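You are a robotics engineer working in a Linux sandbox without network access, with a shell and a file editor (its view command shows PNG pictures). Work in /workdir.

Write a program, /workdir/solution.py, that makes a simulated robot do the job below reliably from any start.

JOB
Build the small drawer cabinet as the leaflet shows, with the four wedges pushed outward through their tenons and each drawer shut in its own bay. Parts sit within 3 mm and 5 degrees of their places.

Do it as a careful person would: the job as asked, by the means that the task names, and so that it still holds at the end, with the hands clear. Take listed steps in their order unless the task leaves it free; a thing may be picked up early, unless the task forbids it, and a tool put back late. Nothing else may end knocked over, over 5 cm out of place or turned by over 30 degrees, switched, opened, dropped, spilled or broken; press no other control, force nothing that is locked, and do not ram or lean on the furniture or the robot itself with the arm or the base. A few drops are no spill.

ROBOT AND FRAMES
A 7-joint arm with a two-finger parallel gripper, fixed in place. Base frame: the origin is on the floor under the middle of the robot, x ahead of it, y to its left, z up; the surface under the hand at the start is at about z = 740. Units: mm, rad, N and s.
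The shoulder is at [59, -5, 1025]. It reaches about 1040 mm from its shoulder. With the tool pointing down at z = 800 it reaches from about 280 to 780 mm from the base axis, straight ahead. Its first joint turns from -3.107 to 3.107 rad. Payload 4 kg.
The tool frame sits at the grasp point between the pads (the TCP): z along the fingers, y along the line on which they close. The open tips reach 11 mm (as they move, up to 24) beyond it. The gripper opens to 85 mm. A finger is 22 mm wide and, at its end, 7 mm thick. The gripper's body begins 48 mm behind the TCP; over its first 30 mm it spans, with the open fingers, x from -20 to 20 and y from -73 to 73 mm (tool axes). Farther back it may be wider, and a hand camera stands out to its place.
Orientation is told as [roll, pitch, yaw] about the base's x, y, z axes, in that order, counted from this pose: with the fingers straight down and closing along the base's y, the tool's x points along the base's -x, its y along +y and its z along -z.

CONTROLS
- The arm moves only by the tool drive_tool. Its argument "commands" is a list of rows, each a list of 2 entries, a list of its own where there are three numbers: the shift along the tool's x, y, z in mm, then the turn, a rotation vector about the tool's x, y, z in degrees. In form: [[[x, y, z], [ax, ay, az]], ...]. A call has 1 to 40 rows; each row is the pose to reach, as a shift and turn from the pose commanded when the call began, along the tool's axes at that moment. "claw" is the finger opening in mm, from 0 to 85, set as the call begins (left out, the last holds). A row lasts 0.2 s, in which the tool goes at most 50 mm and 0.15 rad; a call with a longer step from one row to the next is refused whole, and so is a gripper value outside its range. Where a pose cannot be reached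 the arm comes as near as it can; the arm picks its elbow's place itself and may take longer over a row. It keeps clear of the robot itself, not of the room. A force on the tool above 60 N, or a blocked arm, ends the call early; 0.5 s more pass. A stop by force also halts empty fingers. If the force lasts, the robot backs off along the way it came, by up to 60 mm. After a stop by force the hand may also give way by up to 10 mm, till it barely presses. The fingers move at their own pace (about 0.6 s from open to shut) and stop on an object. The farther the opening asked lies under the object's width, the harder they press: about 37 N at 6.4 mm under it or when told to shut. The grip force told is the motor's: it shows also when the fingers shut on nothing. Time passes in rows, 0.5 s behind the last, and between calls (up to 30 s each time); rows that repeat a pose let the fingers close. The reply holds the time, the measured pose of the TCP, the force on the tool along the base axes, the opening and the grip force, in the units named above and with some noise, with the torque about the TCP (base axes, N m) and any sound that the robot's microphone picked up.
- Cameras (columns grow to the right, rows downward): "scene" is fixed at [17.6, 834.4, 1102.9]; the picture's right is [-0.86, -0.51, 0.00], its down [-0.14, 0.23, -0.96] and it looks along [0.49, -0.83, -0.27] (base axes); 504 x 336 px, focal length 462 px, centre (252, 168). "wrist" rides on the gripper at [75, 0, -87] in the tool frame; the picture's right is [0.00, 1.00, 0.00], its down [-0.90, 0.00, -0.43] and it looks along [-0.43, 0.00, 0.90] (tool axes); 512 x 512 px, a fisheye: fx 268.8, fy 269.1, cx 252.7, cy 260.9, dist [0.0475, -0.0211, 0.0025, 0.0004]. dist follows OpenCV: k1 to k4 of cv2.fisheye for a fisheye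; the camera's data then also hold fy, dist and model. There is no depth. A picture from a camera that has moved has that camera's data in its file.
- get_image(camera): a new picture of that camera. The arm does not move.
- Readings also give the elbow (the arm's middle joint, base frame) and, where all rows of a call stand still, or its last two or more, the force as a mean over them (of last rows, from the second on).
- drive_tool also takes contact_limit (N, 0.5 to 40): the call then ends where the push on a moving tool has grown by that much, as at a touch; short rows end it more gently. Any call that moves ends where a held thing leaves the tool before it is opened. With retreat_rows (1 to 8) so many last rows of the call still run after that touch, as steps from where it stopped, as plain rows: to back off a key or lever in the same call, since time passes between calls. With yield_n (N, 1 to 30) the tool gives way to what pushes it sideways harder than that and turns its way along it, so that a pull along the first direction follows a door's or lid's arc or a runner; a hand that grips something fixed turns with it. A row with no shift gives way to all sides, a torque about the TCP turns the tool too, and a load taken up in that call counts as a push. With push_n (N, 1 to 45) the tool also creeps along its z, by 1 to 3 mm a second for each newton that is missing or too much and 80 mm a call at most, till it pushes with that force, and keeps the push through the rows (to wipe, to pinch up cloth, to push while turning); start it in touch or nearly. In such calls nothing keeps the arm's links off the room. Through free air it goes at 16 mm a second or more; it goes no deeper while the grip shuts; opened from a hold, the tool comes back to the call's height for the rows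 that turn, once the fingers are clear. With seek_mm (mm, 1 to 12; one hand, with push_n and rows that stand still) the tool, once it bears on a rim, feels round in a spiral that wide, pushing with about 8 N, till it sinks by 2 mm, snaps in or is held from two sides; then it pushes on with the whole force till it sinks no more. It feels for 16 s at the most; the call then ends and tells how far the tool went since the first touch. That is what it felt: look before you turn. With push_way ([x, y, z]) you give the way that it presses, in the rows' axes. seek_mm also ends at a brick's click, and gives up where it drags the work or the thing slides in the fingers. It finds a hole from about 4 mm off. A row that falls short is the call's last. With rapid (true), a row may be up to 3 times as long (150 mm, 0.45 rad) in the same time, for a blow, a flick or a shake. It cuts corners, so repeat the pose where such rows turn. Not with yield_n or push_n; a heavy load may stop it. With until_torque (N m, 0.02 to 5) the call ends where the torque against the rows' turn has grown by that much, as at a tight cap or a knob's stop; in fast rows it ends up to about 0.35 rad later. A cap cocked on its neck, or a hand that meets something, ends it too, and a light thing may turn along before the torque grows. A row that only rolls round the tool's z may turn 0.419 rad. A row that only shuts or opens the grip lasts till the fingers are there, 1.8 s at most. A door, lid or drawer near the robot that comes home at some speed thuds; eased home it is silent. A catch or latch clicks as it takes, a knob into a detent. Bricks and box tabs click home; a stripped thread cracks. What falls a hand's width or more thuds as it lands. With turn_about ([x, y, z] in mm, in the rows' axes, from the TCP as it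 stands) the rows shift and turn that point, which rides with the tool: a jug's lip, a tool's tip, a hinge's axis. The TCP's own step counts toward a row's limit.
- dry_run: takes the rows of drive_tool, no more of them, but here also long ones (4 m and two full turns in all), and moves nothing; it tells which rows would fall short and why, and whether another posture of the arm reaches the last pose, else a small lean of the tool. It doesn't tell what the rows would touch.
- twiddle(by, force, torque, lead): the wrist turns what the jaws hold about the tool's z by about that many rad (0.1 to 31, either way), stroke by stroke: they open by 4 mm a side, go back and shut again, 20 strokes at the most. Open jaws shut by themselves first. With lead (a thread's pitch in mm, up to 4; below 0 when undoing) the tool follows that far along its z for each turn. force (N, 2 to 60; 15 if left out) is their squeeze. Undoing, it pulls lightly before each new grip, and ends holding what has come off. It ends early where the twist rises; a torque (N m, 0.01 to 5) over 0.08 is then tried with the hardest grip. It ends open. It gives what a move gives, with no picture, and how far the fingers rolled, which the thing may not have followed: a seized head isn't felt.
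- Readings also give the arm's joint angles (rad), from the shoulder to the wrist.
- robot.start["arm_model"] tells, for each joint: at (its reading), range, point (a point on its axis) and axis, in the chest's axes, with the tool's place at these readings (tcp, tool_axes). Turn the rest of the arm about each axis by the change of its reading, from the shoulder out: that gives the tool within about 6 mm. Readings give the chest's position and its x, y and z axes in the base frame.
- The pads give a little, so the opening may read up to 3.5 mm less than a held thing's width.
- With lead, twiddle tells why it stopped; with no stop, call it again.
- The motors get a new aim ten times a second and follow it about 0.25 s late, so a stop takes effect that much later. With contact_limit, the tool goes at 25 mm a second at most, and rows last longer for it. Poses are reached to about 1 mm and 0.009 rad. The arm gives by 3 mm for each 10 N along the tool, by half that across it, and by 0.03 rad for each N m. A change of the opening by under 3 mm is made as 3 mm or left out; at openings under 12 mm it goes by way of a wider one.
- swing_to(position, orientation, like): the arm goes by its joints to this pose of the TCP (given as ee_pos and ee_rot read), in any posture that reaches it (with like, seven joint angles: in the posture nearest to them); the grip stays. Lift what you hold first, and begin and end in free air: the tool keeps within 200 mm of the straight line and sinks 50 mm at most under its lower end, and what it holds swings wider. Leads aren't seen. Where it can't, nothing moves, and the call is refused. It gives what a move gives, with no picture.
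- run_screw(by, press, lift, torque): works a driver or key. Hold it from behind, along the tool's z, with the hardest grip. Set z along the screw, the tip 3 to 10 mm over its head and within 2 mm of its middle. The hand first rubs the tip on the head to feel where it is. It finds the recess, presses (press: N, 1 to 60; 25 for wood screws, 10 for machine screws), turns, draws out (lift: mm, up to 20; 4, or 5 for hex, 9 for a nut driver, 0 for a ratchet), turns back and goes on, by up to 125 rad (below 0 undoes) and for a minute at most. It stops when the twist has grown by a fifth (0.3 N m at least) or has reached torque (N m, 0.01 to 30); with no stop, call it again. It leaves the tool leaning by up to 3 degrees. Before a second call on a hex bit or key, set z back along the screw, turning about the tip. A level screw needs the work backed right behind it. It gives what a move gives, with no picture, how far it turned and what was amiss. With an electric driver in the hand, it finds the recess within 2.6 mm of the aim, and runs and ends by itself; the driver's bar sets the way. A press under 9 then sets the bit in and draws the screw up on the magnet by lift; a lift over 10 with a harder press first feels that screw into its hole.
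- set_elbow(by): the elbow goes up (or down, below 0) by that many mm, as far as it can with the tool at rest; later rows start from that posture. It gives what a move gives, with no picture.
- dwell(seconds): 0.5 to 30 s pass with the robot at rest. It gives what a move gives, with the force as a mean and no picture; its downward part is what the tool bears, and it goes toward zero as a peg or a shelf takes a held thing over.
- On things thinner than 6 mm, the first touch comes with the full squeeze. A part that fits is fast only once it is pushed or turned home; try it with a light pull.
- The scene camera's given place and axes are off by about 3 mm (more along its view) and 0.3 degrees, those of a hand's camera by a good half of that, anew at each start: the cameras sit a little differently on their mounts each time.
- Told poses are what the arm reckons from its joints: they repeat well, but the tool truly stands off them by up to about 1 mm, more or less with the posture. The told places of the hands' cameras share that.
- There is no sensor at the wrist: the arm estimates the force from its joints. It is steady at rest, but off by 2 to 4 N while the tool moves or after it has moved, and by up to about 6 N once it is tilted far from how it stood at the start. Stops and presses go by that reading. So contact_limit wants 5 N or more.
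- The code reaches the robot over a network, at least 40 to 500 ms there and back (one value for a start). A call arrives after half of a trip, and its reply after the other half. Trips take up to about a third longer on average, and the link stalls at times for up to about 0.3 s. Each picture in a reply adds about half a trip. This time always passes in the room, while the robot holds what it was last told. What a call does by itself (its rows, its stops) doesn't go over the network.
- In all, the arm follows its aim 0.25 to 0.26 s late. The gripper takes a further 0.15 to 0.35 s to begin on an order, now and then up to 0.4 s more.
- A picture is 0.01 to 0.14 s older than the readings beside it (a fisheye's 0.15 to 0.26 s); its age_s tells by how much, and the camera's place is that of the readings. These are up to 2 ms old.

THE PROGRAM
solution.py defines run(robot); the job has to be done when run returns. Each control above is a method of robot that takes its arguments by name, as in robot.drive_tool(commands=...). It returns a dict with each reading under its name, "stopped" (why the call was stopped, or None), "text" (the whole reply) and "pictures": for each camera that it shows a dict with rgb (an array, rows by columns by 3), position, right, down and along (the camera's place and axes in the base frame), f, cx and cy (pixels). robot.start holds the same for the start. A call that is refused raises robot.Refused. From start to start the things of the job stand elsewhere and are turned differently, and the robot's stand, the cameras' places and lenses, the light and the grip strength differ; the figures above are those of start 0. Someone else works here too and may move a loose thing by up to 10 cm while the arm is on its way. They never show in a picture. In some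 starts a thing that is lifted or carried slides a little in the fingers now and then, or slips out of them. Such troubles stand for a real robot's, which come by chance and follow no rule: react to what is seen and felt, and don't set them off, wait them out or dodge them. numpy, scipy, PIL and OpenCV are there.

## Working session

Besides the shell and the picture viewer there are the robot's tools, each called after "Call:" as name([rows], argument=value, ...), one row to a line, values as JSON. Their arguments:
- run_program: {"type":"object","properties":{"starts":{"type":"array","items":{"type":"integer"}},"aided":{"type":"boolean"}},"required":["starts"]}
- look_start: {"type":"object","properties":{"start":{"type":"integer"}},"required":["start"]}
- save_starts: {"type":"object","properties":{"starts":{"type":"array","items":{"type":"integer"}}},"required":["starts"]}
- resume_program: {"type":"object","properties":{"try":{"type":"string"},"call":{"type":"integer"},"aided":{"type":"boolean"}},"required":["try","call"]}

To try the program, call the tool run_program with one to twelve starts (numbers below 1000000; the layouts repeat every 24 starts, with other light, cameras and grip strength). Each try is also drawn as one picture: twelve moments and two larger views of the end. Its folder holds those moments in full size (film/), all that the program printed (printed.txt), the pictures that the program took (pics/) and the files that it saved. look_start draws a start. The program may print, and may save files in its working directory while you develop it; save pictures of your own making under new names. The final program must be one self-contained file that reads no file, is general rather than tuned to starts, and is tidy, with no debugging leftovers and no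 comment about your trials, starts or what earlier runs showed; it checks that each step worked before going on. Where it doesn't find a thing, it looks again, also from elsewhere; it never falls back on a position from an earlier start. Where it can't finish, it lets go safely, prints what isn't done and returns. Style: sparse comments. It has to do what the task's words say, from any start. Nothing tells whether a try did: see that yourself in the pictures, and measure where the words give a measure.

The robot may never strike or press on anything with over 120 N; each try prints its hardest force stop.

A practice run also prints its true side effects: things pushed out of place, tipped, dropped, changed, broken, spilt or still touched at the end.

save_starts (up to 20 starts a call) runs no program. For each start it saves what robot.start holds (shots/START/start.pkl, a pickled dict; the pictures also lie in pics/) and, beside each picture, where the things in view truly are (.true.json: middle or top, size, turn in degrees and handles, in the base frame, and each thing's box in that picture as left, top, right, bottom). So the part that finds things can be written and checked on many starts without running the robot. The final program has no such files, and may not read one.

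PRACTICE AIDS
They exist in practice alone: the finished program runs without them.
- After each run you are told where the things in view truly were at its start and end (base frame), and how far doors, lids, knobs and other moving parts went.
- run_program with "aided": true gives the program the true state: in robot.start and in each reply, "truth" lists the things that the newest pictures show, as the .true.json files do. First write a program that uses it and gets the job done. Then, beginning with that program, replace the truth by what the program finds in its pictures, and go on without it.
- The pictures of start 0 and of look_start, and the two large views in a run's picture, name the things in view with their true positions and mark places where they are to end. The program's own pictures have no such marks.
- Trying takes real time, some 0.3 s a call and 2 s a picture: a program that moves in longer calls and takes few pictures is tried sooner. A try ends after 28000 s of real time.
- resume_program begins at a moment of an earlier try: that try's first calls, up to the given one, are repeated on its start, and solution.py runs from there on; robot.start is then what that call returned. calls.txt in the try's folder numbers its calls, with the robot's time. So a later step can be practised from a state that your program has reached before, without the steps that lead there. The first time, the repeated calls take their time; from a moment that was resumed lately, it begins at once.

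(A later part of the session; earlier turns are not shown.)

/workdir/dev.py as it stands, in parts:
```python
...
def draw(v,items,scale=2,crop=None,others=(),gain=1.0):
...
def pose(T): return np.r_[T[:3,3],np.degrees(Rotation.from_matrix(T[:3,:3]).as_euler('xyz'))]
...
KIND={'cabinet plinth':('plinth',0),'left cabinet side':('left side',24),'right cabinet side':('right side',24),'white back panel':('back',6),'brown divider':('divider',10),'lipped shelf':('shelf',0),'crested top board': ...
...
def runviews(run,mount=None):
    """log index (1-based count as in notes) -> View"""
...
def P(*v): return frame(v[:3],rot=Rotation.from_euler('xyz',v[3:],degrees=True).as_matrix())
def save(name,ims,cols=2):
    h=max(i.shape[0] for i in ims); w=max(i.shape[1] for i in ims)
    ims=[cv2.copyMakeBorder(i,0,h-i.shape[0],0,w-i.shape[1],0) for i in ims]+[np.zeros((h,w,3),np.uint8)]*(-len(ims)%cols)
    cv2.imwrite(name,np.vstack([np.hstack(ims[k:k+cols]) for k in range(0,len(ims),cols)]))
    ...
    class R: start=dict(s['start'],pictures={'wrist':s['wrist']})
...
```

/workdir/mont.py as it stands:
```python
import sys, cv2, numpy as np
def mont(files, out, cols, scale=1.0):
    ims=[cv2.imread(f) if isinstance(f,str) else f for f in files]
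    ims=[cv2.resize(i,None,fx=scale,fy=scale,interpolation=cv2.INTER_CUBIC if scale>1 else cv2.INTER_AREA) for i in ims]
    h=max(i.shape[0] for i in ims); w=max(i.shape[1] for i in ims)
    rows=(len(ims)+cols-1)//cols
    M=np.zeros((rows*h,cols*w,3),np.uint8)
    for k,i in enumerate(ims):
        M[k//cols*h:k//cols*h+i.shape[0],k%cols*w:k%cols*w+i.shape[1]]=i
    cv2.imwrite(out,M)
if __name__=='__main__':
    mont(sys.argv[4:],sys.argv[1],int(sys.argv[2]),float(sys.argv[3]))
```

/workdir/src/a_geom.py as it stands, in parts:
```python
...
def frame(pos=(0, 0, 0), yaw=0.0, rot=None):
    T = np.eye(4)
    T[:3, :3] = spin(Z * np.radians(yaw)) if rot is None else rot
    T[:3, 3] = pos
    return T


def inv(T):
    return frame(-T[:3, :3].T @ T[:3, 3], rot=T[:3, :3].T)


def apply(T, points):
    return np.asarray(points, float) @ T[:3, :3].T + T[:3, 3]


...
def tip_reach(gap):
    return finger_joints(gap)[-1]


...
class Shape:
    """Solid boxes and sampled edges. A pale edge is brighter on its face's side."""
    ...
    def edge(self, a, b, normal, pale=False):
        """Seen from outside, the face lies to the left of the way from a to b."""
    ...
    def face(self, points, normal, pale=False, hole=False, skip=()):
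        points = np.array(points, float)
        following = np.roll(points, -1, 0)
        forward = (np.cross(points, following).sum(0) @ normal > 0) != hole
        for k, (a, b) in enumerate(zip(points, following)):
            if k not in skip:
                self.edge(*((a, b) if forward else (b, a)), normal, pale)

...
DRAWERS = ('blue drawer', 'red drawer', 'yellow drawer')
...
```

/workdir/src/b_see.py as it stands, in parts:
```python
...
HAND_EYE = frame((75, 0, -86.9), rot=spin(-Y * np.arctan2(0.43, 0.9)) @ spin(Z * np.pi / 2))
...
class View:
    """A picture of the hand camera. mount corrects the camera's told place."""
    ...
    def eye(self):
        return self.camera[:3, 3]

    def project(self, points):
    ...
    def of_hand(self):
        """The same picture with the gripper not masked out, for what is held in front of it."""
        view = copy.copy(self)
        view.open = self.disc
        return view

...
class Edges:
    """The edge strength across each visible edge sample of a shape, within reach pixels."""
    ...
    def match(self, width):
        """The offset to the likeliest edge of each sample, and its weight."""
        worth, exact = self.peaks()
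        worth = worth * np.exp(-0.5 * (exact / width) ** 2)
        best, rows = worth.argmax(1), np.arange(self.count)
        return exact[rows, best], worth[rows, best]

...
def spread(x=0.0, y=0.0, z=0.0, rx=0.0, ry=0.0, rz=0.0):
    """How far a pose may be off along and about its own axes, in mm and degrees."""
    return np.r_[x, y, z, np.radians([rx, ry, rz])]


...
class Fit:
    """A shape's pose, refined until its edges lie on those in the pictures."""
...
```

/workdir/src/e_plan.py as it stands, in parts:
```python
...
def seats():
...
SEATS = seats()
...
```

View /workdir/tmp/z.png

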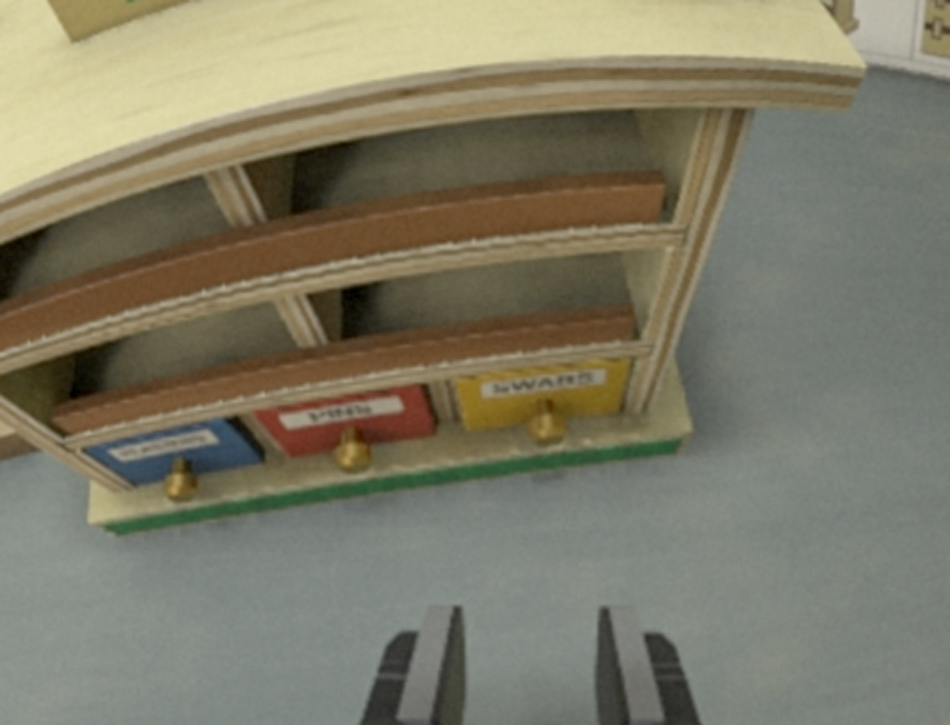

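```bash
cd /workdir && ./r tmp/cal.py 018_start9 018_start1 017_start9 018_start5 2>&1 | cut -c1-200; grep -h calibrated runs/01[5-8]_*/notes.txt | cut -c1-160 | head -40
```

```text
018_start9
5 0.93 336 d484 [0.5 0.2] no mount [ 0.37 -0.68 -1.41 -0.03 -0.67 -0.28] [0.15 0.17 0.66] [0.79 0.43 0.11]
13 0.93 303 d468 [0.5 0.2] no mount [ 0.09 -0.77 -2.39 -0.12 -0.45 -0.18] [0.16 0.22 0.71] [0.62 0.4  0.12]
17 0.94 336 d228 [0.6 0. ] no mount [-0.67 -1.7  -2.32  0.1  -0.2  -0.2 ] [0.08 0.07 0.14] [0.29 0.11 0.05]
19 0.94 294 d228 [ 2.2 -0. ] no mount [ 1.41 -0.77 -2.74  0.03 -0.04 -0.22] [0.08 0.07 0.16] [0.41 0.13 0.05]
21 0.94 336 d228 [-2.  0.] no mount [ 0.11  2.06 -2.63 -0.06  0.12 -0.26] [0.08 0.07 0.14] [0.29 0.11 0.05]
23 0.89 336 d289 [0.1 1. ] no mount [-1.67  0.52 -3.76  0.06  0.05 -0.21] [0.18 0.3  0.27] [0.15 0.12 0.12]
mount [ 1.48 -1.06 -2.65] [-0.04 -0.19 -0.15] z -0.41890508839194535
[[ 0.52  0.42  1.09 -0.01 -0.45 -0.05]
 [ 0.51  0.16  0.24 -0.1  -0.22  0.06]
 [ 0.44 -0.09 -0.38  0.1   0.04 -0.03]
 [-0.19 -0.01 -0.81 -0.21 -0.04 -0.04]
 [ 0.39 -0.1  -0.68  0.06 -0.1  -0.08]
 [-1.68 -0.38 -1.14  0.08  0.14  0.14]]
018_start1
13 0.95 200 d477 [0.2 0.2] no mount [-0.28  1.66 -3.13 -0.12 -0.36  0.1 ] [0.2  0.34 0.85] [0.76 0.54 0.16]
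17 0.96 336 d227 [ 0.2 -0. ] no mount [ 0.02  0.3  -3.68  0.07 -0.08  0.01] [0.08 0.07 0.14] [0.29 0.11 0.05]
19 0.96 309 d227 [1.8 0. ] no mount [-0.25 -0.21 -4.02  0.01 -0.16  0.15] [0.08 0.07 0.14] [0.36 0.12 0.06]
21 0.95 336 d227 [-2.4  0. ] no mount [-0.02  0.45 -3.99  0.16  0.06  0.05] [0.08 0.07 0.14] [0.29 0.11 0.05]
24 0.95 336 d226 [-1.8 -0.3] no mount [-0.37  0.74 -3.77  0.15  0.09  0.13] [0.07 0.09 0.14] [0.17 0.1  0.06]
31 0.95 172 d465 [1.  0.4] no mount [-3.04  0.74 -3.79  0.05  0.12  0.05] [0.94 0.29 0.7 ] [0.46 0.31 0.2 ]
mount [ 0.7   1.98 -3.34] [ 0.02 -0.   -0.12] z -0.08748708279125436
[[ 0.19  0.17  0.45 -0.09 -0.35  0.02]
 [ 0.75 -0.31  0.13  0.12 -0.05 -0.07]
 [ 0.68  0.   -0.21 -0.03 -0.12  0.07]
 [-0.11  0.64 -0.18  0.14  0.01 -0.03]
 [ 0.11 -0.54 -0.1   0.18  0.    0.02]
 [-1.62  0.03 -0.44  0.07  0.14 -0.02]]
017_start9
5 0.93 336 d484 [0.5 0.2] no mount [ 0.52 -0.9  -0.01  0.15 -0.74 -0.04] [0.15 0.17 0.65] [0.79 0.43 0.11]
13 0.93 308 d468 [0.5 0.2] no mount [-0.34 -0.91 -0.48 -0.14 -0.53  0.07] [0.16 0.22 0.72] [0.62 0.4  0.12]
17 0.94 336 d227 [ 0.6 -0. ] no mount [-0.64 -1.91 -0.61  0.13 -0.18  0.01] [0.08 0.07 0.14] [0.29 0.11 0.05]
19 0.94 297 d228 [2.2 0. ] no mount [ 1.57 -0.85 -1.09  0.1  -0.07 -0.01] [0.08 0.07 0.16] [0.4  0.13 0.05]
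21 0.94 336 d228 [-2.  0.] no mount [-0.    2.08 -0.99 -0.08  0.12 -0.01] [0.08 0.07 0.14] [0.29 0.11 0.05]
23 0.88 336 d290 [0.1 1. ] no mount [-1.11  0.47 -2.31  0.12 -0.02 -0.1 ] [0.18 0.31 0.28] [0.15 0.12 0.12]
25 0.92 266 d448 [1.2 0.3] no mount [-1.53 -2.1  -0.47 -0.03 -0.09 -0.02] [0.75 0.15 0.57] [0.39 0.17 0.11]
mount [ 1.57 -1.13 -2.86] [-0.07 -0.19 -0.18] z -0.3288818458085649
[[ 0.8   0.21  1.    0.14 -0.5  -0.03]
 [ 0.29  0.05  0.7  -0.15 -0.3   0.09]
 [ 0.65 -0.08 -0.19  0.1   0.07 -0.03]
 [ 0.07  0.12 -0.66 -0.16 -0.1  -0.05]
 [ 0.38  0.02 -0.54  0.07 -0.1  -0.04]
 [-1.05 -0.41 -1.26  0.11  0.08  0.04]
 [-1.13  0.09 -0.36 -0.18  0.07  0.02]]
018_start5
5 0.91 336 d484 [0.5 0.2] no mount [-1.15  3.27  1.31  0.52  0.32 -0.17] [0.15 0.17 0.67] [0.77 0.43 0.11]
13 0.95 322 d459 [0.4 0.2] no mount [-0.38  3.14  0.13 -0.22 -0.19 -0.1 ] [0.14 0.19 0.6 ] [0.68 0.4  0.11]
17 0.94 336 d228 [ 0.4 -0. ] no mount [-0.32  2.44 -0.49  0.16 -0.05 -0.13] [0.08 0.07 0.14] [0.29 0.11 0.05]
19 0.94 284 d228 [-1.1  0. ] no mount [ 2.39  0.84 -0.8   0.   -0.24 -0.13] [0.08 0.07 0.17] [0.44 0.14 0.05]
21 0.97 336 d227 [3.1 0. ] no mount [-0.62 -2.45 -0.17 -0.31 -0.26 -0.18] [0.08 0.07 0.14] [0.3  0.1  0.05]
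23 0.96 336 d224 [1.  0.7] no mount [-2.35  1.37  0.76  0.08 -0.    0.  ] [0.08 0.11 0.14] [0.14 0.09 0.07]
30 0.97 192 d454 [1.1 0.3] no mount [-3.79  3.23  1.25 -0.09  0.19 -0.05] [1.06 0.35 0.77] [0.41 0.29 0.17]
mount [0.71 2.17 0.05] [-0.12  0.    0.21] z -0.0364619899306005
[[ 0.32 -0.02  0.95  0.39  0.26 -0.07]
 [ 0.24  0.09 -0.17 -0.35 -0.22 -0.  ]
 [ 0.66 -0.05 -0.33  0.02 -0.14 -0.01]
 [-0.    0.08 -0.67 -0.08 -0.11 -0.01]
 [ 0.09  0.23 -0.04 -0.16 -0.25 -0.06]
 [-0.23 -0.43 -0.87 -0.05 -0.01  0.1 ]
 [-1.07  0.1   0.99 -0.18  0.11  0.04]]
[24 49] calibrated 0.91 [ 0.18  0.76 -2.2  -0.04 -0.05  0.02] [546.57 125.44 738.18   0.     0.   -44.72]
[23 50] calibrated 0.83 [ 0.85  1.83  0.08 -0.09  0.02 -0.04] [583.19 243.08 739.54   0.     0.   -60.38]
[24 49] calibrated 0.92 [ 0.37 -0.42 -0.65  0.04  0.09  0.08] [550.33 256.57 738.96   0.     0.   -37.98]
[24 50] calibrated 0.94 [ 0.19  0.93 -2.05  0.02 -0.05  0.02] [546.65 125.42 738.17   0.     0.   -44.74]
[24 59] calibrated 0.95 [1.26 0.15 1.71 0.07 0.1  0.03] [530.3  277.77 739.86   0.     0.   -44.92]
[23 52] calibrated 0.86 [ 0.92  1.92  0.58 -0.09  0.04 -0.05] [582.99 242.72 739.01   0.     0.   -60.37]
[24 48] calibrated 0.92 [ 0.97 -0.77 -0.77 -0.04  0.05  0.01] [550.35 256.47 738.96   0.     0.   -37.93]
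[24 49] calibrated 0.96 [ 0.48  2.19 -3.99  0.04 -0.02  0.01] [546.43 124.95 740.34   0.     0.   -44.69]
[24 52] calibrated 0.94 [ 1.14  2.06 -2.97  0.04  0.05 -0.01] [601.2  217.06 740.14   0.     0.   -42.15]
[23 46] calibrated 0.94 [ 1.67  0.82  1.74  0.11 -0.03  0.15] [570.7  267.02 739.26   0.     0.   -46.1 ]
[23 51] calibrated 0.82 [ 0.8   1.9   0.43 -0.12  0.07 -0.08] [582.98 242.64 739.02   0.     0.   -60.34]
[23 46] calibrated 0.94 [-0.24  0.68 -2.62 -0.    0.03 -0.08] [568.41 247.52 739.68   0.     0.   -46.58]
[23 48] calibrated 0.88 [ 0.43 -1.14 -1.46  0.08  0.04 -0.01] [506.07 313.61 737.97   0.     0.   -44.34]
[28 58] calibrated first 0.92 [ 1.34  0.76 -2.48 -0.03  0.06 -0.1 ] [522.42 -29.92 739.35   0.     0.   -89.98] 739.865971410449
[28 58] calibrated 0.92 [ 1.34  1.05 -2.93 -0.02  0.09 -0.18] [522.4  -29.92 739.86   0.     0.   -89.89]
[29 60] calibrated first 0.93 [ 0.41  1.08 -2.3  -0.01 -0.08 -0.01] [546.67 125.39 738.55   0.     0.   -44.68] 739.865971410449
[29 60] calibrated 0.93 [ 0.49  1.81 -3.42  0.   -0.11  0.02] [546.64 125.29 739.86   0.     0.   -44.73]
[28 59] calibrated first 0.92 [-0.52  0.22  3.01  0.06  0.16  0.14] [583.64 215.52 739.48   0.     0.   -46.04] 759.865971410449
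[28 59] calibrated 0.92 [ -1.12   9.57 -11.36  -0.38   0.11  -0.1 ] [581.45 213.23 759.86   0.     0.   -45.9 ]
[28 60] calibrated first 0.87 [ 0.9   1.87  0.33 -0.12  0.04 -0.06] [582.96 242.79 739.15   0.     0.   -60.35] 739.165971410449
[28 60] calibrated 0.87 [ 0.95  1.85  0.3  -0.13  0.04 -0.1 ] [582.96 242.78 739.17   0.     0.   -60.3 ]
[28 57] calibrated first 0.84 [ 0.29 -0.99 -1.29  0.1   0.08  0.02] [506.03 313.54 737.79   0.     0.   -44.35] 739.5659714104489
[28 57] calibrated 0.84 [ 0.16  0.89 -2.5   0.43  0.15 -0.16] [505.98 313.45 739.56   0.     0.   -44.12]
```

```bash
cd /workdir && cat > tmp/z.py <<'E'
from dev import *
ims=[]
V,L=runviews('018_start1')
def crop(v,x0,y0,w,h,s): return cv2.resize(np.clip(255*(v.rgb/255)**0.6,0,255).astype(np.uint8)[y0:y0+h,x0:x0+w,::-1],None,fx=s,fy=s,interpolation=cv2.INTER_CUBIC)
p=pickle.load(open('shots/1/start.pkl','rb')); v0=View(p['pictures']['wrist'],HAND_EYE,85,np.eye(4))
ims=[crop(v0,100,260,310,160,4),crop(V[5],100,260,310,160,4)]
save('tmp/z.png',ims,1)
print([pickle.load(open(f'shots/{k}/start.pkl','rb'))['finger_gap'] for k in range(24)])
print(sorted(set(round(v.gap,1) for v in V.values())))
E
./r tmp/z.py
```

```text
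[85.3, 85.2, 85.2, 85.3, 85.2, 85.3, 85.3, 85.2, 85.2, 85.1, 85.1, 85.0, 85.0, 85.2, 85.2, 85.3, 85.2, 85.1, 85.1, 85.1, 85.1, 85.2, 85.1, 85.2]
[0.0, 5.5, 6.0, 8.8, 9.2, 10.0, 12.0, 13.9, 16.8, 18.0, 19.6, 19.9, 22.1, 22.3, 24.0, 24.4, 26.8, 28.1, 58.3, 66.0, 66.5, 74.0, 74.4, 74.8, 80.4, 80.8]
```

View /workdir/tmp/z.png

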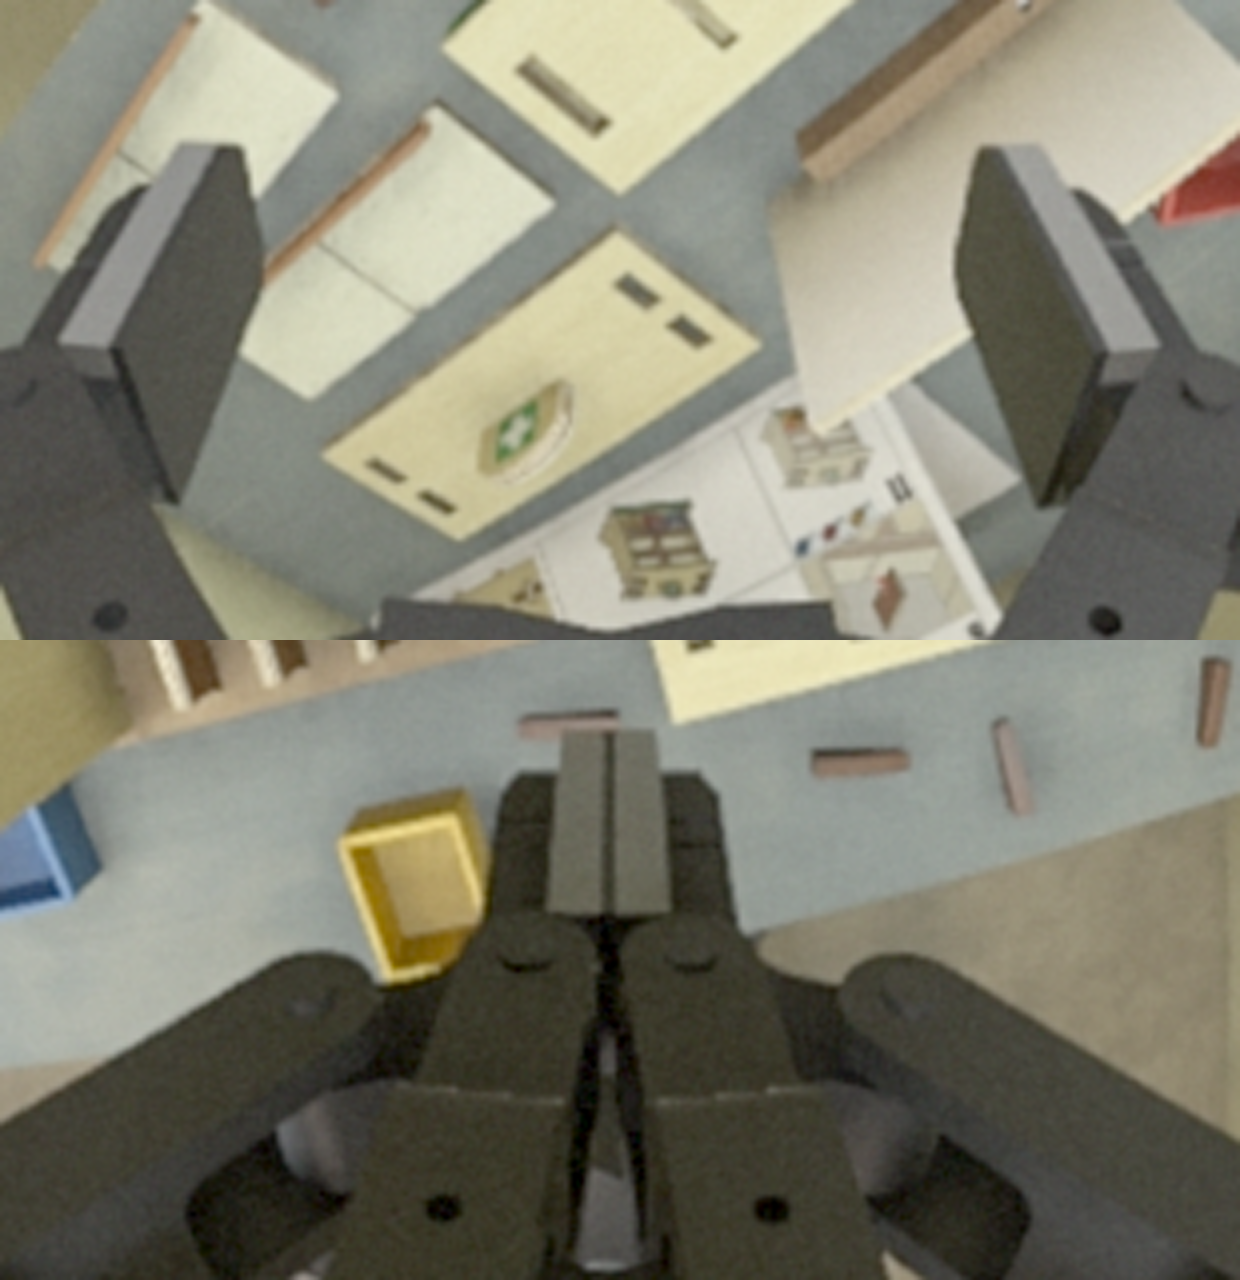

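```bash
cd /workdir && cat > tmp/pads.py <<'E'
from dev import *
def pads(gap,th=7.0,ln=37.5,dz=0,dy=0,w=11):
    tip=tip_reach(min(gap,85))+dz; f=gap/2+dy
    s=Shape((-w,w,f,f+th,tip-ln,tip),(-w,w,-f-th,-f,tip-ln,tip),step=1.5)
    for k in(-1,1):
        s.face([(w,k*f,tip),(w,k*(f+th),tip),(w,k*(f+th),tip-ln),(w,k*f,tip-ln)],X)
        s.face([(w,k*f,tip),(-w,k*f,tip),(-w,k*f,tip-ln+6),(w,k*f,tip-ln+6)],-k*Y,skip=(2,3))
    return s
if __name__=='__main__':
    ims=[];R=[]
    for k in range(24):
        p=pickle.load(open(f'shots/{k}/start.pkl','rb')); v=View(p['pictures']['wrist'],HAND_EYE,85,np.eye(4)).of_hand()
        s=pads(85.2); f=Fit([v],s,v.tool,spread(5,5,5,.3,.3,.3),[],HAND_EYE[:3,3])
        f=Fit([v],s,f.T,spread(5,5,5,.3,.3,.3),[],HAND_EYE[:3,3],False)
        M=inv(v.told)@v.tool@inv(f.T)@v.told; R.append(pose(M))
        print(k,round(f.score,2),f.count,pose(M))
        if k in (1,5): ims.append(draw(v,[(s,f.T)],4,gain=1.6)[4*280:4*400,4*100:4*410])
    print(np.mean(R,0),np.std(R,0)); save('tmp/z.png',ims,1)
E
./r tmp/pads.py
```

```text
0 0.7 192 [ 1.22  0.31 -3.45 -0.    0.03 -0.01]
1 0.55 192 [ 0.41  1.47 -3.75  0.05 -0.03 -0.14]
2 0.59 192 [ 1.05 -0.37  1.56  0.07  0.08  0.08]
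3 0.49 192 [-0.8  -0.06  1.71  0.02  0.1   0.21]
4 0.58 192 [ 0.35  1.82  0.29  0.04  0.04 -0.03]
5 0.59 192 [ 0.02  1.91 -0.33  0.06  0.1   0.13]
6 0.56 192 [ 0.43 -0.62 -1.59  0.08  0.09  0.08]
7 0.54 192 [ 0.7   2.27 -2.29  0.06 -0.01 -0.06]
8 0.56 192 [-0.58  0.61 -3.54  0.02  0.04 -0.  ]
9 0.53 192 [ 0.69 -0.92 -3.52  0.02 -0.07 -0.16]
10 0.52 192 [ 1.29  1.19 -2.71 -0.03  0.02  0.03]
11 0.56 192 [1.42 0.88 1.43 0.1  0.02 0.01]
12 0.56 192 [ 2.1   0.75 -1.81 -0.03  0.05  0.11]
13 0.56 192 [ 0.58  0.42 -1.66  0.04  0.07  0.03]
14 0.57 192 [ 0.81  1.38  0.22  0.09 -0.02 -0.14]
15 0.57 192 [-0.51  1.87  0.05  0.07  0.09  0.03]
16 0.54 192 [-0.82  0.32 -3.94  0.07 -0.01  0.05]
17 0.57 192 [ 0.87 -1.74 -2.    0.03 -0.   -0.05]
18 0.6 192 [-1.86  0.6   2.69  0.06 -0.01  0.08]
19 0.53 192 [-0.36  2.52  0.89  0.03 -0.04 -0.01]
20 0.51 192 [-0.32  0.21 -1.66  0.06  0.07  0.13]
21 0.56 192 [-0.32 -0.73 -3.22  0.04  0.06  0.02]
22 0.58 192 [-0.05 -0.43 -1.83  0.07  0.03  0.01]
23 0.6 192 [ 0.26 -1.64 -2.21  0.05  0.03 -0.01]
[ 0.27  0.5  -1.28  0.04  0.03  0.02] [0.86 1.15 1.93 0.03 0.05 0.09]
```

View /workdir/tmp/z.png

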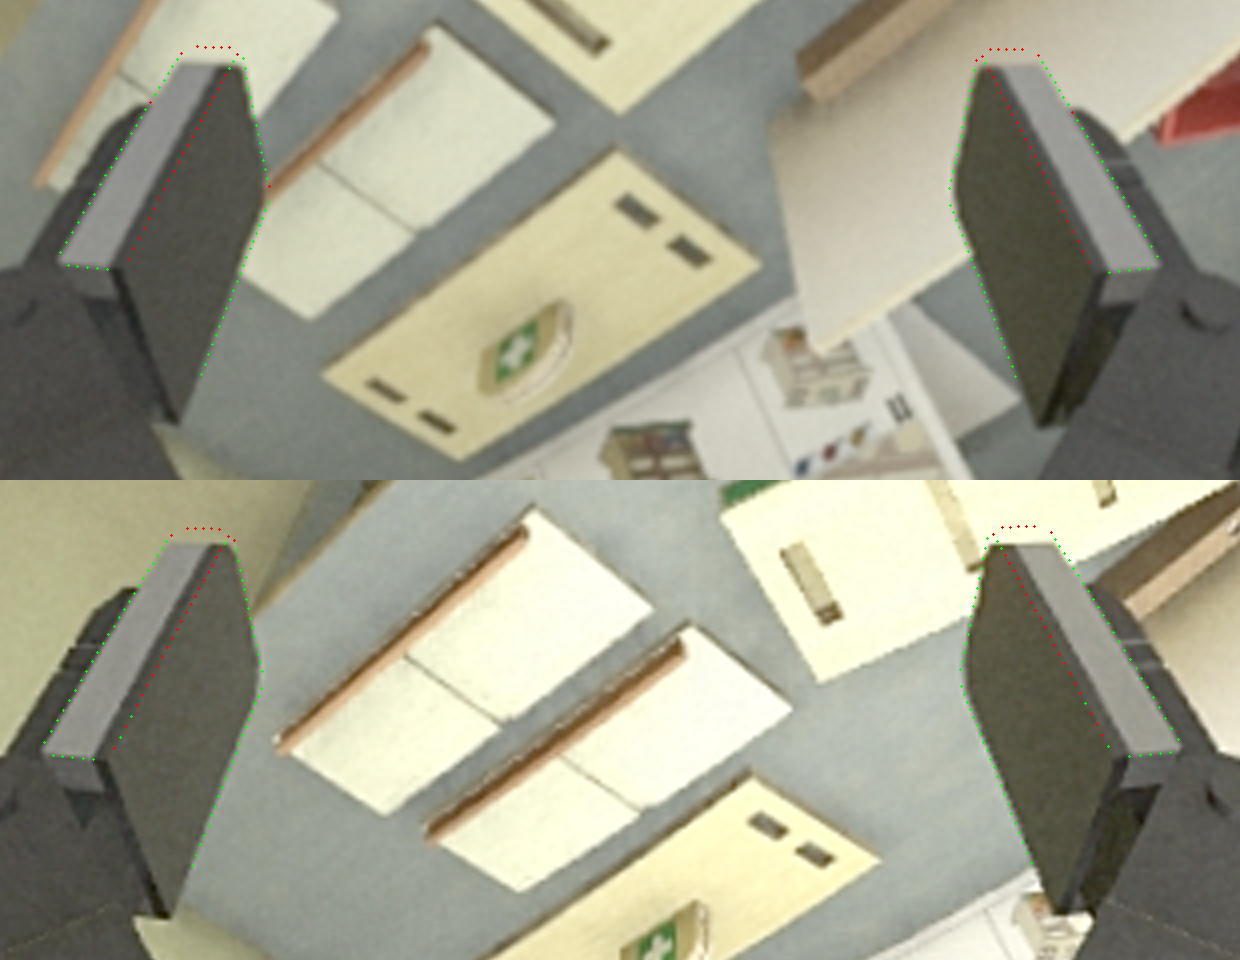

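Call:
save_starts(starts=[100,101,102,103,104,105,106,107,108,109,110,111,112,113,114,115,116,117,118,119])

```text
shots/100: start.pkl, pics/000_scene.true.json, pics/000_wrist.true.json
shots/101: start.pkl, pics/000_scene.true.json, pics/000_wrist.true.json
shots/102: start.pkl, pics/000_scene.true.json, pics/000_wrist.true.json
shots/103: start.pkl, pics/000_scene.true.json, pics/000_wrist.true.json
shots/104: start.pkl, pics/000_scene.true.json, pics/000_wrist.true.json
shots/105: start.pkl, pics/000_scene.true.json, pics/000_wrist.true.json
shots/106: start.pkl, pics/000_scene.true.json, pics/000_wrist.true.json
shots/107: start.pkl, pics/000_scene.true.json, pics/000_wrist.true.json
shots/108: start.pkl, pics/000_scene.true.json, pics/000_wrist.true.json
shots/109: start.pkl, pics/000_scene.true.json, pics/000_wrist.true.json
shots/110: start.pkl, pics/000_scene.true.json, pics/000_wrist.true.json
shots/111: start.pkl, pics/000_scene.true.json, pics/000_wrist.true.json
shots/112: start.pkl, pics/000_scene.true.json, pics/000_wrist.true.json
shots/113: start.pkl, pics/000_scene.true.json, pics/000_wrist.true.json
shots/114: start.pkl, pics/000_scene.true.json, pics/000_wrist.true.json
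shots/115: start.pkl, pics/000_scene.true.json, pics/000_wrist.true.json
shots/116: start.pkl, pics/000_scene.true.json, pics/000_wrist.true.json
shots/117: start.pkl, pics/000_scene.true.json, pics/000_wrist.true.json
shots/118: start.pkl, pics/000_scene.true.json, pics/000_wrist.true.json
shots/119: start.pkl, pics/000_scene.true.json, pics/000_wrist.true.json
```

Call:
save_starts(starts=[120,121,122,123,124,125,126,127,128,129,130,131,132,133,134,135,136,137,138,139])

```text
shots/120: start.pkl, pics/000_scene.true.json, pics/000_wrist.true.json
shots/121: start.pkl, pics/000_scene.true.json, pics/000_wrist.true.json
shots/122: start.pkl, pics/000_scene.true.json, pics/000_wrist.true.json
shots/123: start.pkl, pics/000_scene.true.json, pics/000_wrist.true.json
shots/124: start.pkl, pics/000_scene.true.json, pics/000_wrist.true.json
shots/125: start.pkl, pics/000_scene.true.json, pics/000_wrist.true.json
shots/126: start.pkl, pics/000_scene.true.json, pics/000_wrist.true.json
shots/127: start.pkl, pics/000_scene.true.json, pics/000_wrist.true.json
shots/128: start.pkl, pics/000_scene.true.json, pics/000_wrist.true.json
shots/129: start.pkl, pics/000_scene.true.json, pics/000_wrist.true.json
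shots/130: start.pkl, pics/000_scene.true.json, pics/000_wrist.true.json
shots/131: start.pkl, pics/000_scene.true.json, pics/000_wrist.true.json
shots/132: start.pkl, pics/000_scene.true.json, pics/000_wrist.true.json
shots/133: start.pkl, pics/000_scene.true.json, pics/000_wrist.true.json
shots/134: start.pkl, pics/000_scene.true.json, pics/000_wrist.true.json
shots/135: start.pkl, pics/000_scene.true.json, pics/000_wrist.true.json
shots/136: start.pkl, pics/000_scene.true.json, pics/000_wrist.true.json
shots/137: start.pkl, pics/000_scene.true.json, pics/000_wrist.true.json
shots/138: start.pkl, pics/000_scene.true.json, pics/000_wrist.true.json
shots/139: start.pkl, pics/000_scene.true.json, pics/000_wrist.true.json
```

Call:
save_starts(starts=[140,141,142,143,144,145,146,147,148,149,150,151,152,153,154,155,156,157,158,159])

```text
shots/140: start.pkl, pics/000_scene.true.json, pics/000_wrist.true.json
shots/141: start.pkl, pics/000_scene.true.json, pics/000_wrist.true.json
shots/142: start.pkl, pics/000_scene.true.json, pics/000_wrist.true.json
shots/143: start.pkl, pics/000_scene.true.json, pics/000_wrist.true.json
shots/144: start.pkl, pics/000_scene.true.json, pics/000_wrist.true.json
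shots/145: start.pkl, pics/000_scene.true.json, pics/000_wrist.true.json
shots/146: start.pkl, pics/000_scene.true.json, pics/000_wrist.true.json
shots/147: start.pkl, pics/000_scene.true.json, pics/000_wrist.true.json
shots/148: start.pkl, pics/000_scene.true.json, pics/000_wrist.true.json
shots/149: start.pkl, pics/000_scene.true.json, pics/000_wrist.true.json
shots/150: start.pkl, pics/000_scene.true.json, pics/000_wrist.true.json
shots/151: start.pkl, pics/000_scene.true.json, pics/000_wrist.true.json
shots/152: start.pkl, pics/000_scene.true.json, pics/000_wrist.true.json
shots/153: start.pkl, pics/000_scene.true.json, pics/000_wrist.true.json
shots/154: start.pkl, pics/000_scene.true.json, pics/000_wrist.true.json
shots/155: start.pkl, pics/000_scene.true.json, pics/000_wrist.true.json
shots/156: start.pkl, pics/000_scene.true.json, pics/000_wrist.true.json
shots/157: start.pkl, pics/000_scene.true.json, pics/000_wrist.true.json
shots/158: start.pkl, pics/000_scene.true.json, pics/000_wrist.true.json
shots/159: start.pkl, pics/000_scene.true.json, pics/000_wrist.true.json
```

```bash
cd /workdir && cat > tmp/pads.py <<'E'
from dev import *
def pads(gap,p):
    tip=tip_reach(min(gap,85)); f=gap/2
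    out,inn,top,heel,end,far,out2,inn2,end2,far2=p
    s=Shape((-11,11,f+2,f+5,tip-35,tip-3),(-11,11,-f-5,-f-2,tip-35,tip-3),step=1.0); s.ids=[]
    for k in(-1,1):
        E=[((11,out,-4),(11,out2,-34),X),((11,inn,-4),(11,inn2,-34),X),((11,1.5,top),(11,6.5,top),X),((11,1.5,heel),(11,6.5,heel),X),
           ((9,0,end),(-10,0,end2),-Y*k),((far,0,-2),(far2,0,-33),-Y*k)]
        for j,(a,b,n) in enumerate(E):
            a,b=[np.array((q[0],k*(f+q[1]),tip+q[2])) for q in (a,b)]; n0=len(s.samples); s.edge(a,b,n); s.ids+=[(j,k,t) for t in np.linspace(0,1,len(s.samples)-n0)]
    s.ids=np.array(s.ids); s.boxes=[(0,1,0,1,-200,-199)]; return s
VS=[View(pickle.load(open(f'shots/{k}/start.pkl','rb'))['pictures']['wrist'],HAND_EYE,85,np.eye(4)).of_hand() for k in [*range(24),*range(100,160)]]
p=np.array([7,1,-2,-37.5,0,-11,7,1,0,-11.])
for it in range(4):
    s=pads(85.17,p); R=[];Fs=[]
    for v in VS:
        v.mount[:]=np.eye(4)
        f=Fit([v],s,v.tool,spread(5,5,5,.3,.3,.3),[],HAND_EYE[:3,3]); f=Fit([v],s,f.T,spread(5,5,5,.3,.3,.3),[],HAND_EYE[:3,3],False)
        R.append(inv(v.told)@v.tool@inv(f.T)@v.told); Fs.append(f.score)
    PR=np.array([pose(M) for M in R]); mean=PR.mean(0); print('mean',mean,'sd',PR.std(0),'score',np.min(Fs).round(2),np.mean(Fs).round(2))
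    res=[];Js=[];ws=[];ids=[]
    for v,M in zip(VS,R):
        v.mount[:]=M; e=Edges(v,s,v.tool,[],5); o,w=e.match(1.5); uv=e.uv
        v.mount[:]=M@inv(P(*mean)); uv2=v.project(e.points); o=o+((uv-uv2)*e.across).sum(1)
        J=np.array([((v.project(apply(v.tool,pads(85.17,p+0.1*d).samples[e.index,:3]))-uv2)*e.across).sum(1)*10 for d in np.eye(len(p))]).T
        res.append(o);Js.append(J);ws.append(w);ids.append(s.ids[e.index])
    o,J,w,ids=np.hstack(res),np.vstack(Js),np.hstack(ws),np.vstack(ids)
    d=np.linalg.solve(J.T@(J*w[:,None]),J.T@(o*w)); p=p+d; r=o-J@d; print(p)
for j in range(6):
    print(j,*[' k%d: res %.2f sd %.2f w %.2f'%(k,np.average(r[m],weights=w[m]),np.sqrt(np.average(r[m]**2,weights=w[m])),w[m].mean()) for k in(-1,1) for m in [(ids[:,0]==j)&(ids[:,1]==k)]])
for k in (0,1,2,3,5,6,8,9,10,11): print(k,PR[k])
E
./r tmp/pads.py
```

```text
mean [ 0.14  0.49 -0.66  0.01  0.02  0.02] sd [0.98 1.06 2.07 0.05 0.05 0.09] score 0.6 0.66
[  6.7    1.46  -2.13 -36.53   0.84 -10.77   6.64   1.46   0.72 -10.85]
mean [ 0.04  0.09 -0.01  0.07  0.06  0.01] sd [0.97 1.06 2.08 0.05 0.06 0.09] score 0.85 0.92
[  6.62   1.47  -2.39 -36.52   0.89 -10.79   6.66   1.47   0.66 -10.84]
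mean [0.04 0.01 0.   0.01 0.06 0.01] sd [0.97 1.06 2.08 0.05 0.06 0.1 ] score 0.85 0.92
[  6.61   1.47  -2.41 -36.52   0.88 -10.79   6.66   1.47   0.67 -10.84]
mean [0.04 0.01 0.   0.01 0.06 0.01] sd [0.97 1.06 2.08 0.05 0.06 0.1 ] score 0.85 0.92
[  6.61   1.47  -2.41 -36.52   0.88 -10.79   6.66   1.47   0.67 -10.84]
0  k-1: res 0.29 sd 0.34 w 0.92  k1: res 0.29 sd 0.36 w 0.92
1  k-1: res 0.30 sd 0.32 w 0.97  k1: res 0.30 sd 0.33 w 0.97
2  k-1: res -0.03 sd 0.28 w 0.80  k1: res -0.03 sd 0.34 w 0.82
3  k-1: res -0.00 sd 0.14 w 0.96  k1: res -0.00 sd 0.15 w 0.95
4  k-1: res 0.37 sd 0.43 w 0.95  k1: res 0.37 sd 0.43 w 0.96
5  k-1: res 0.32 sd 0.39 w 0.95  k1: res 0.32 sd 0.38 w 0.97
0 [ 1.13 -0.09 -2.31 -0.08  0.05 -0.03]
1 [ 0.36  1.19 -2.64  0.05 -0.01 -0.15]
2 [ 1.18 -0.72  2.74 -0.01  0.04  0.09]
3 [-0.89 -0.37  2.68  0.02  0.15  0.21]
5 [-0.13  1.62  0.86  0.02  0.16  0.11]
6 [ 0.38 -1.01 -0.52 -0.01  0.11  0.09]
8 [-0.54  0.24 -2.44 -0.05  0.04  0.03]
9 [ 0.73 -1.29 -2.47 -0.04 -0.09 -0.17]
10 [ 1.29  0.84 -1.65 -0.07  0.03  0.04]
11 [1.43 0.72 2.53 0.16 0.02 0.01]
```

```bash
cd /workdir && ./r ev.py runs/01[3-8]_* 2>&1 | grep -v 'wedge.*touch\|back panel.*tilt [0-9]>[12]$' | cut -c1-150
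```

```text
013_start1 0 carries
013_start6
   1
   carries
   slide right cabinet side call 35 carry 1 +5  [0.1 0.  0.5] tilt 0>7
014_start1
   6
   carries
   slide white back panel call 71 carry 3 +7 touch [ 7.9 -0.7  2.5] tilt 0>17
   slide brown divider call 90 carry 4 +4  [ 1.  -0.4 -0.2] tilt 1>5
   slide brown divider call 107 carry 5 +4  [ 0.8 -0.  -0.2] tilt 1>5
   slide lipped shelf call 127 carry 6 +7 touch [ 4.2  2.  -0.9] tilt 0>2
014_start6
   6
   carries
   slide brown divider call 100 carry 5 +2  [-1.  -0.1  1.1] tilt 0>2
   slide brown divider call 104 carry 5 +6  [-0.3  0.5  0.7] tilt 2>4
015_start1
   3
   carries
   slide white back panel call 76 carry 3 +12 touch [-14.5  -0.8 -20.7] tilt 0>48
015_start2 0 carries
015_start5 3 carries
015_start6
   7
   carries
   slide left cabinet side call 49 carry 2 +2  [-0.4 -0.7  4.3] tilt 0>0
016_start1
   10
   carries
   slide brown divider call 98 carry 4 +17 touch [-0.  -0.6  0.6] tilt 0>2
   slide brown divider call 120 carry 5 +7 touch [ 0.4  0.1 -0.2] tilt 0>2
016_start2
   4
   carries
   slide brown divider call 89 carry 4 +2  [-1.5 -0.4  2.1] tilt 0>4
   slide brown divider call 99 carry 4 +12 touch [-0.2  0.6  0.5] tilt 4>6
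016_start5 10 carries
016_start6
   7
   carries
   OUT brown divider call 134 carry 7 z 1029
017_start1
   15
   carries
   slide dark wedge call 255 carry 14 +6  [-1.5 -1.7  0.4] tilt 0>0
017_start10
   4
   carries
   slide white back panel call 84 carry 4 +7 touch [-13.7  -0.6 -16.5] tilt 0>35
   slide white back panel call 89 carry 4 +12 touch [-1.8  0.6 -8. ] tilt 35>50
017_start11 6 carries
017_start5
   3
   carries
   slide white back panel call 70 carry 3 +7 touch [ -4.7  -0.5 -24.4] tilt 0>33
   slide white back panel call 75 carry 3 +12 touch [-2.1  0.4 -0.9] tilt 33>34
017_start8
   4
   carries
   slide dark wedge call 33 carry 1 +4  [ 2.2 -0.2  1.1] tilt 0>0
   slide right cabinet side call 44 carry 2 +2  [ 0.5 -0.3  3.3] tilt 0>0
017_start9
   15
   carries
   slide dark wedge call 203 carry 11 +2  [-0.7  1.1  1.9] tilt 0>2
   slide dark wedge call 226 carry 12 +2  [-0.3  0.6  2.7] tilt 0>3
018_start0
   2
   carries
   slide dark wedge call 52 carry 1 +2  [-0.2  2.2 -0.1] tilt 1>1
018_start1
   24
   carries
   slide dark wedge call 230 carry 11 +2  [-2.8 -0.3 -0.8] tilt 1>1
   slide dark wedge call 255 carry 13 +2  [ 2.3 -0.3 -0.9] tilt 0>0
018_start3 0 carries
018_start5
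   9
   carries
018_start9
   7
   carries
   slide white back panel call 78 carry 3 +8 touch [3.7 0.2 1.4] tilt 2>8
   slide white back panel call 80 carry 3 +10 touch [6.4 0.6 0.6] tilt 8>21
   slide white back panel call 128 carry 3 +58 touch [-9.7 -0.6 -5.2] tilt 21>0
```

```bash
cd /workdir && cat > fin.py <<'E'
"""Where the placed parts truly ended, in the plinth's frame, against their seats."""
from dev import *
ZC={'left side':86.5,'right side':86.5,'back':75.5,'divider':24.5,'shelf':11.5,'top':29,'wedge':8}
def ends(run):
    L=pickle.load(open(f'runs/{run}/log.pkl','rb')); lists=[d['truth'] for _,_,d in L if 'truth' in d]
    n=max([int(l.split()[3]) for l in open(f'runs/{run}/notes.txt') if 'CHECKPOINT' in l]+[0]); n+=(n==17)
    out={}
    for l in lists:
        pl=[t for t in l if t['name']=='cabinet plinth']
        if not pl: continue
        S=inv(frame(pl[0]['centre'][:2]+[740],pl[0]['yaw']))
        for t in l:
            if t['name'] not in KIND: continue
            k=KIND[t['name']][0]; c=apply(S,t['centre'])
            for s in SEATS[:n]:
                if s.kind==k:
                    d=c-apply(s.T,(0,-8 if k in DRAWERS else 0,ZC.get(k,20)))
                    if np.linalg.norm(d)<18: out[s.index]=(d,t['tilt'])
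    return out,n
if __name__=='__main__':
  for run in sys.argv[1:]:
    run=os.path.basename(run); o,n=ends(run)
    print(run,n,' '.join(f"{SEATS[k].name[:8]}:{','.join('%.0f'%x for x in d)}" +(f't{t}' if t>1 else '') for k,(d,t) in sorted(o.items()) if np.linalg.norm(d)>1.4 or t>1),'| unseen',[k for k in range(n) if k not in o])
E
./r fin.py runs/016_start{1,5} runs/017_start{1,9} runs/018_start{1,5,9}; cat shots/0/pics/000_scene.true.json | head -c 1500; ls start0/pics
```

```text
016_start1 9 right si:-0,1,-0 back:-1,1,0 lower sh:-0,2,0 lower di:-1,2,0 upper sh:-1,2,0 upper di:-2,2,0 | unseen []
016_start5 9 lower sh:-0,2,0 | unseen []
017_start1 13 back:1,1,0 lower sh:-0,2,0 upper sh:-0,2,0 wedge:-2,-1,1 wedge:-2,-0,1 | unseen []
017_start9 14 left sid:-1,-1,-0 back:-1,-0,0 wedge:-1,0,1 wedge:-1,-1,1 | unseen []
018_start1 16 back:-1,1,0 lower sh:-0,2,-0 upper sh:-0,2,-0 wedge:-1,1,1 wedge:1,1,1 wedge:-2,1,1 blue dra:-1,1,0 | unseen [15]
018_start5 9 lower sh:-0,2,0 upper sh:-0,2,0 | unseen []
018_start9 2 left sid:-7,-1,0t4 | unseen []
{"time_s": 0.0, "things": [{"name": "cabinet plinth", "centre": [522.0, -30.0, 752.0], "size": [250.0, 110.0, 24.0], "yaw": -90.0, "tilt": 0, "foot_top_z": [740.0, 764.0], "box": [209, 175, 305, 219]}, {"name": "left cabinet side", "centre": [574.0, 382.0, 850.0], "size": [12.0, 90.0, 203.0], "yaw": -90.0, "tilt": 0, "foot_top_z": [749.0, 952.0], "box": [70, 139, 125, 265]}, {"name": "right cabinet side", "centre": [574.0, 332.0, 850.0], "size": [12.0, 90.0, 203.0], "yaw": -90.0, "tilt": 0, "foot_top_z": [749.0, 952.0], "box": [99, 134, 147, 253]}, {"name": "white back panel", "centre": [647.0, -30.0, 822.0], "size": [207.0, 6.0, 151.0], "yaw": -90.0, "tilt": 0, "foot_top_z": [746.0, 897.0], "box": [185, 122, 239, 196]}, {"name": "brown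 divider", "centre": [574.0, 280.0, 775.0], "size": [9.0, 72.0, 49.0], "yaw": -90.0, "tilt": 0, "foot_top_z": [750.0, 799.0], "box": [145, 215, 164, 241]}, {"name": "brown divider", "centre": [574.0, 236.0, 775.0], "size": [9.0, 72.0, 49.0], "yaw": -90.0, "tilt": 0, "foot_top_z": [750.0, 799.0], "box": [147, 205, 180, 232]}, {"name": "brown divider", "centre": [574.0, 192.0, 775.0], "size": [9.0, 72.0, 49.0], "yaw": -90.0, "tilt": 0, "foot_top_z": [750.0, 799.0], "box": [163, 198, 195, 224]}, {"name": "brown divider", "centre": [574.0, 148.0, 775.0], "size": [9.0, 72.0, 49.0], "yaw": -90.0, "tilt": 0, "foot_top_z": [750.0, 799.0], "box": [177, 192, 209, 216]}, {"name": "lipped shelf", "centre": [433.0, -275.0, 751.0], "size": [207.0, 78.0, 23.0000_scene.json
000_scene.png
000_wrist.json
000_wrist.png
```

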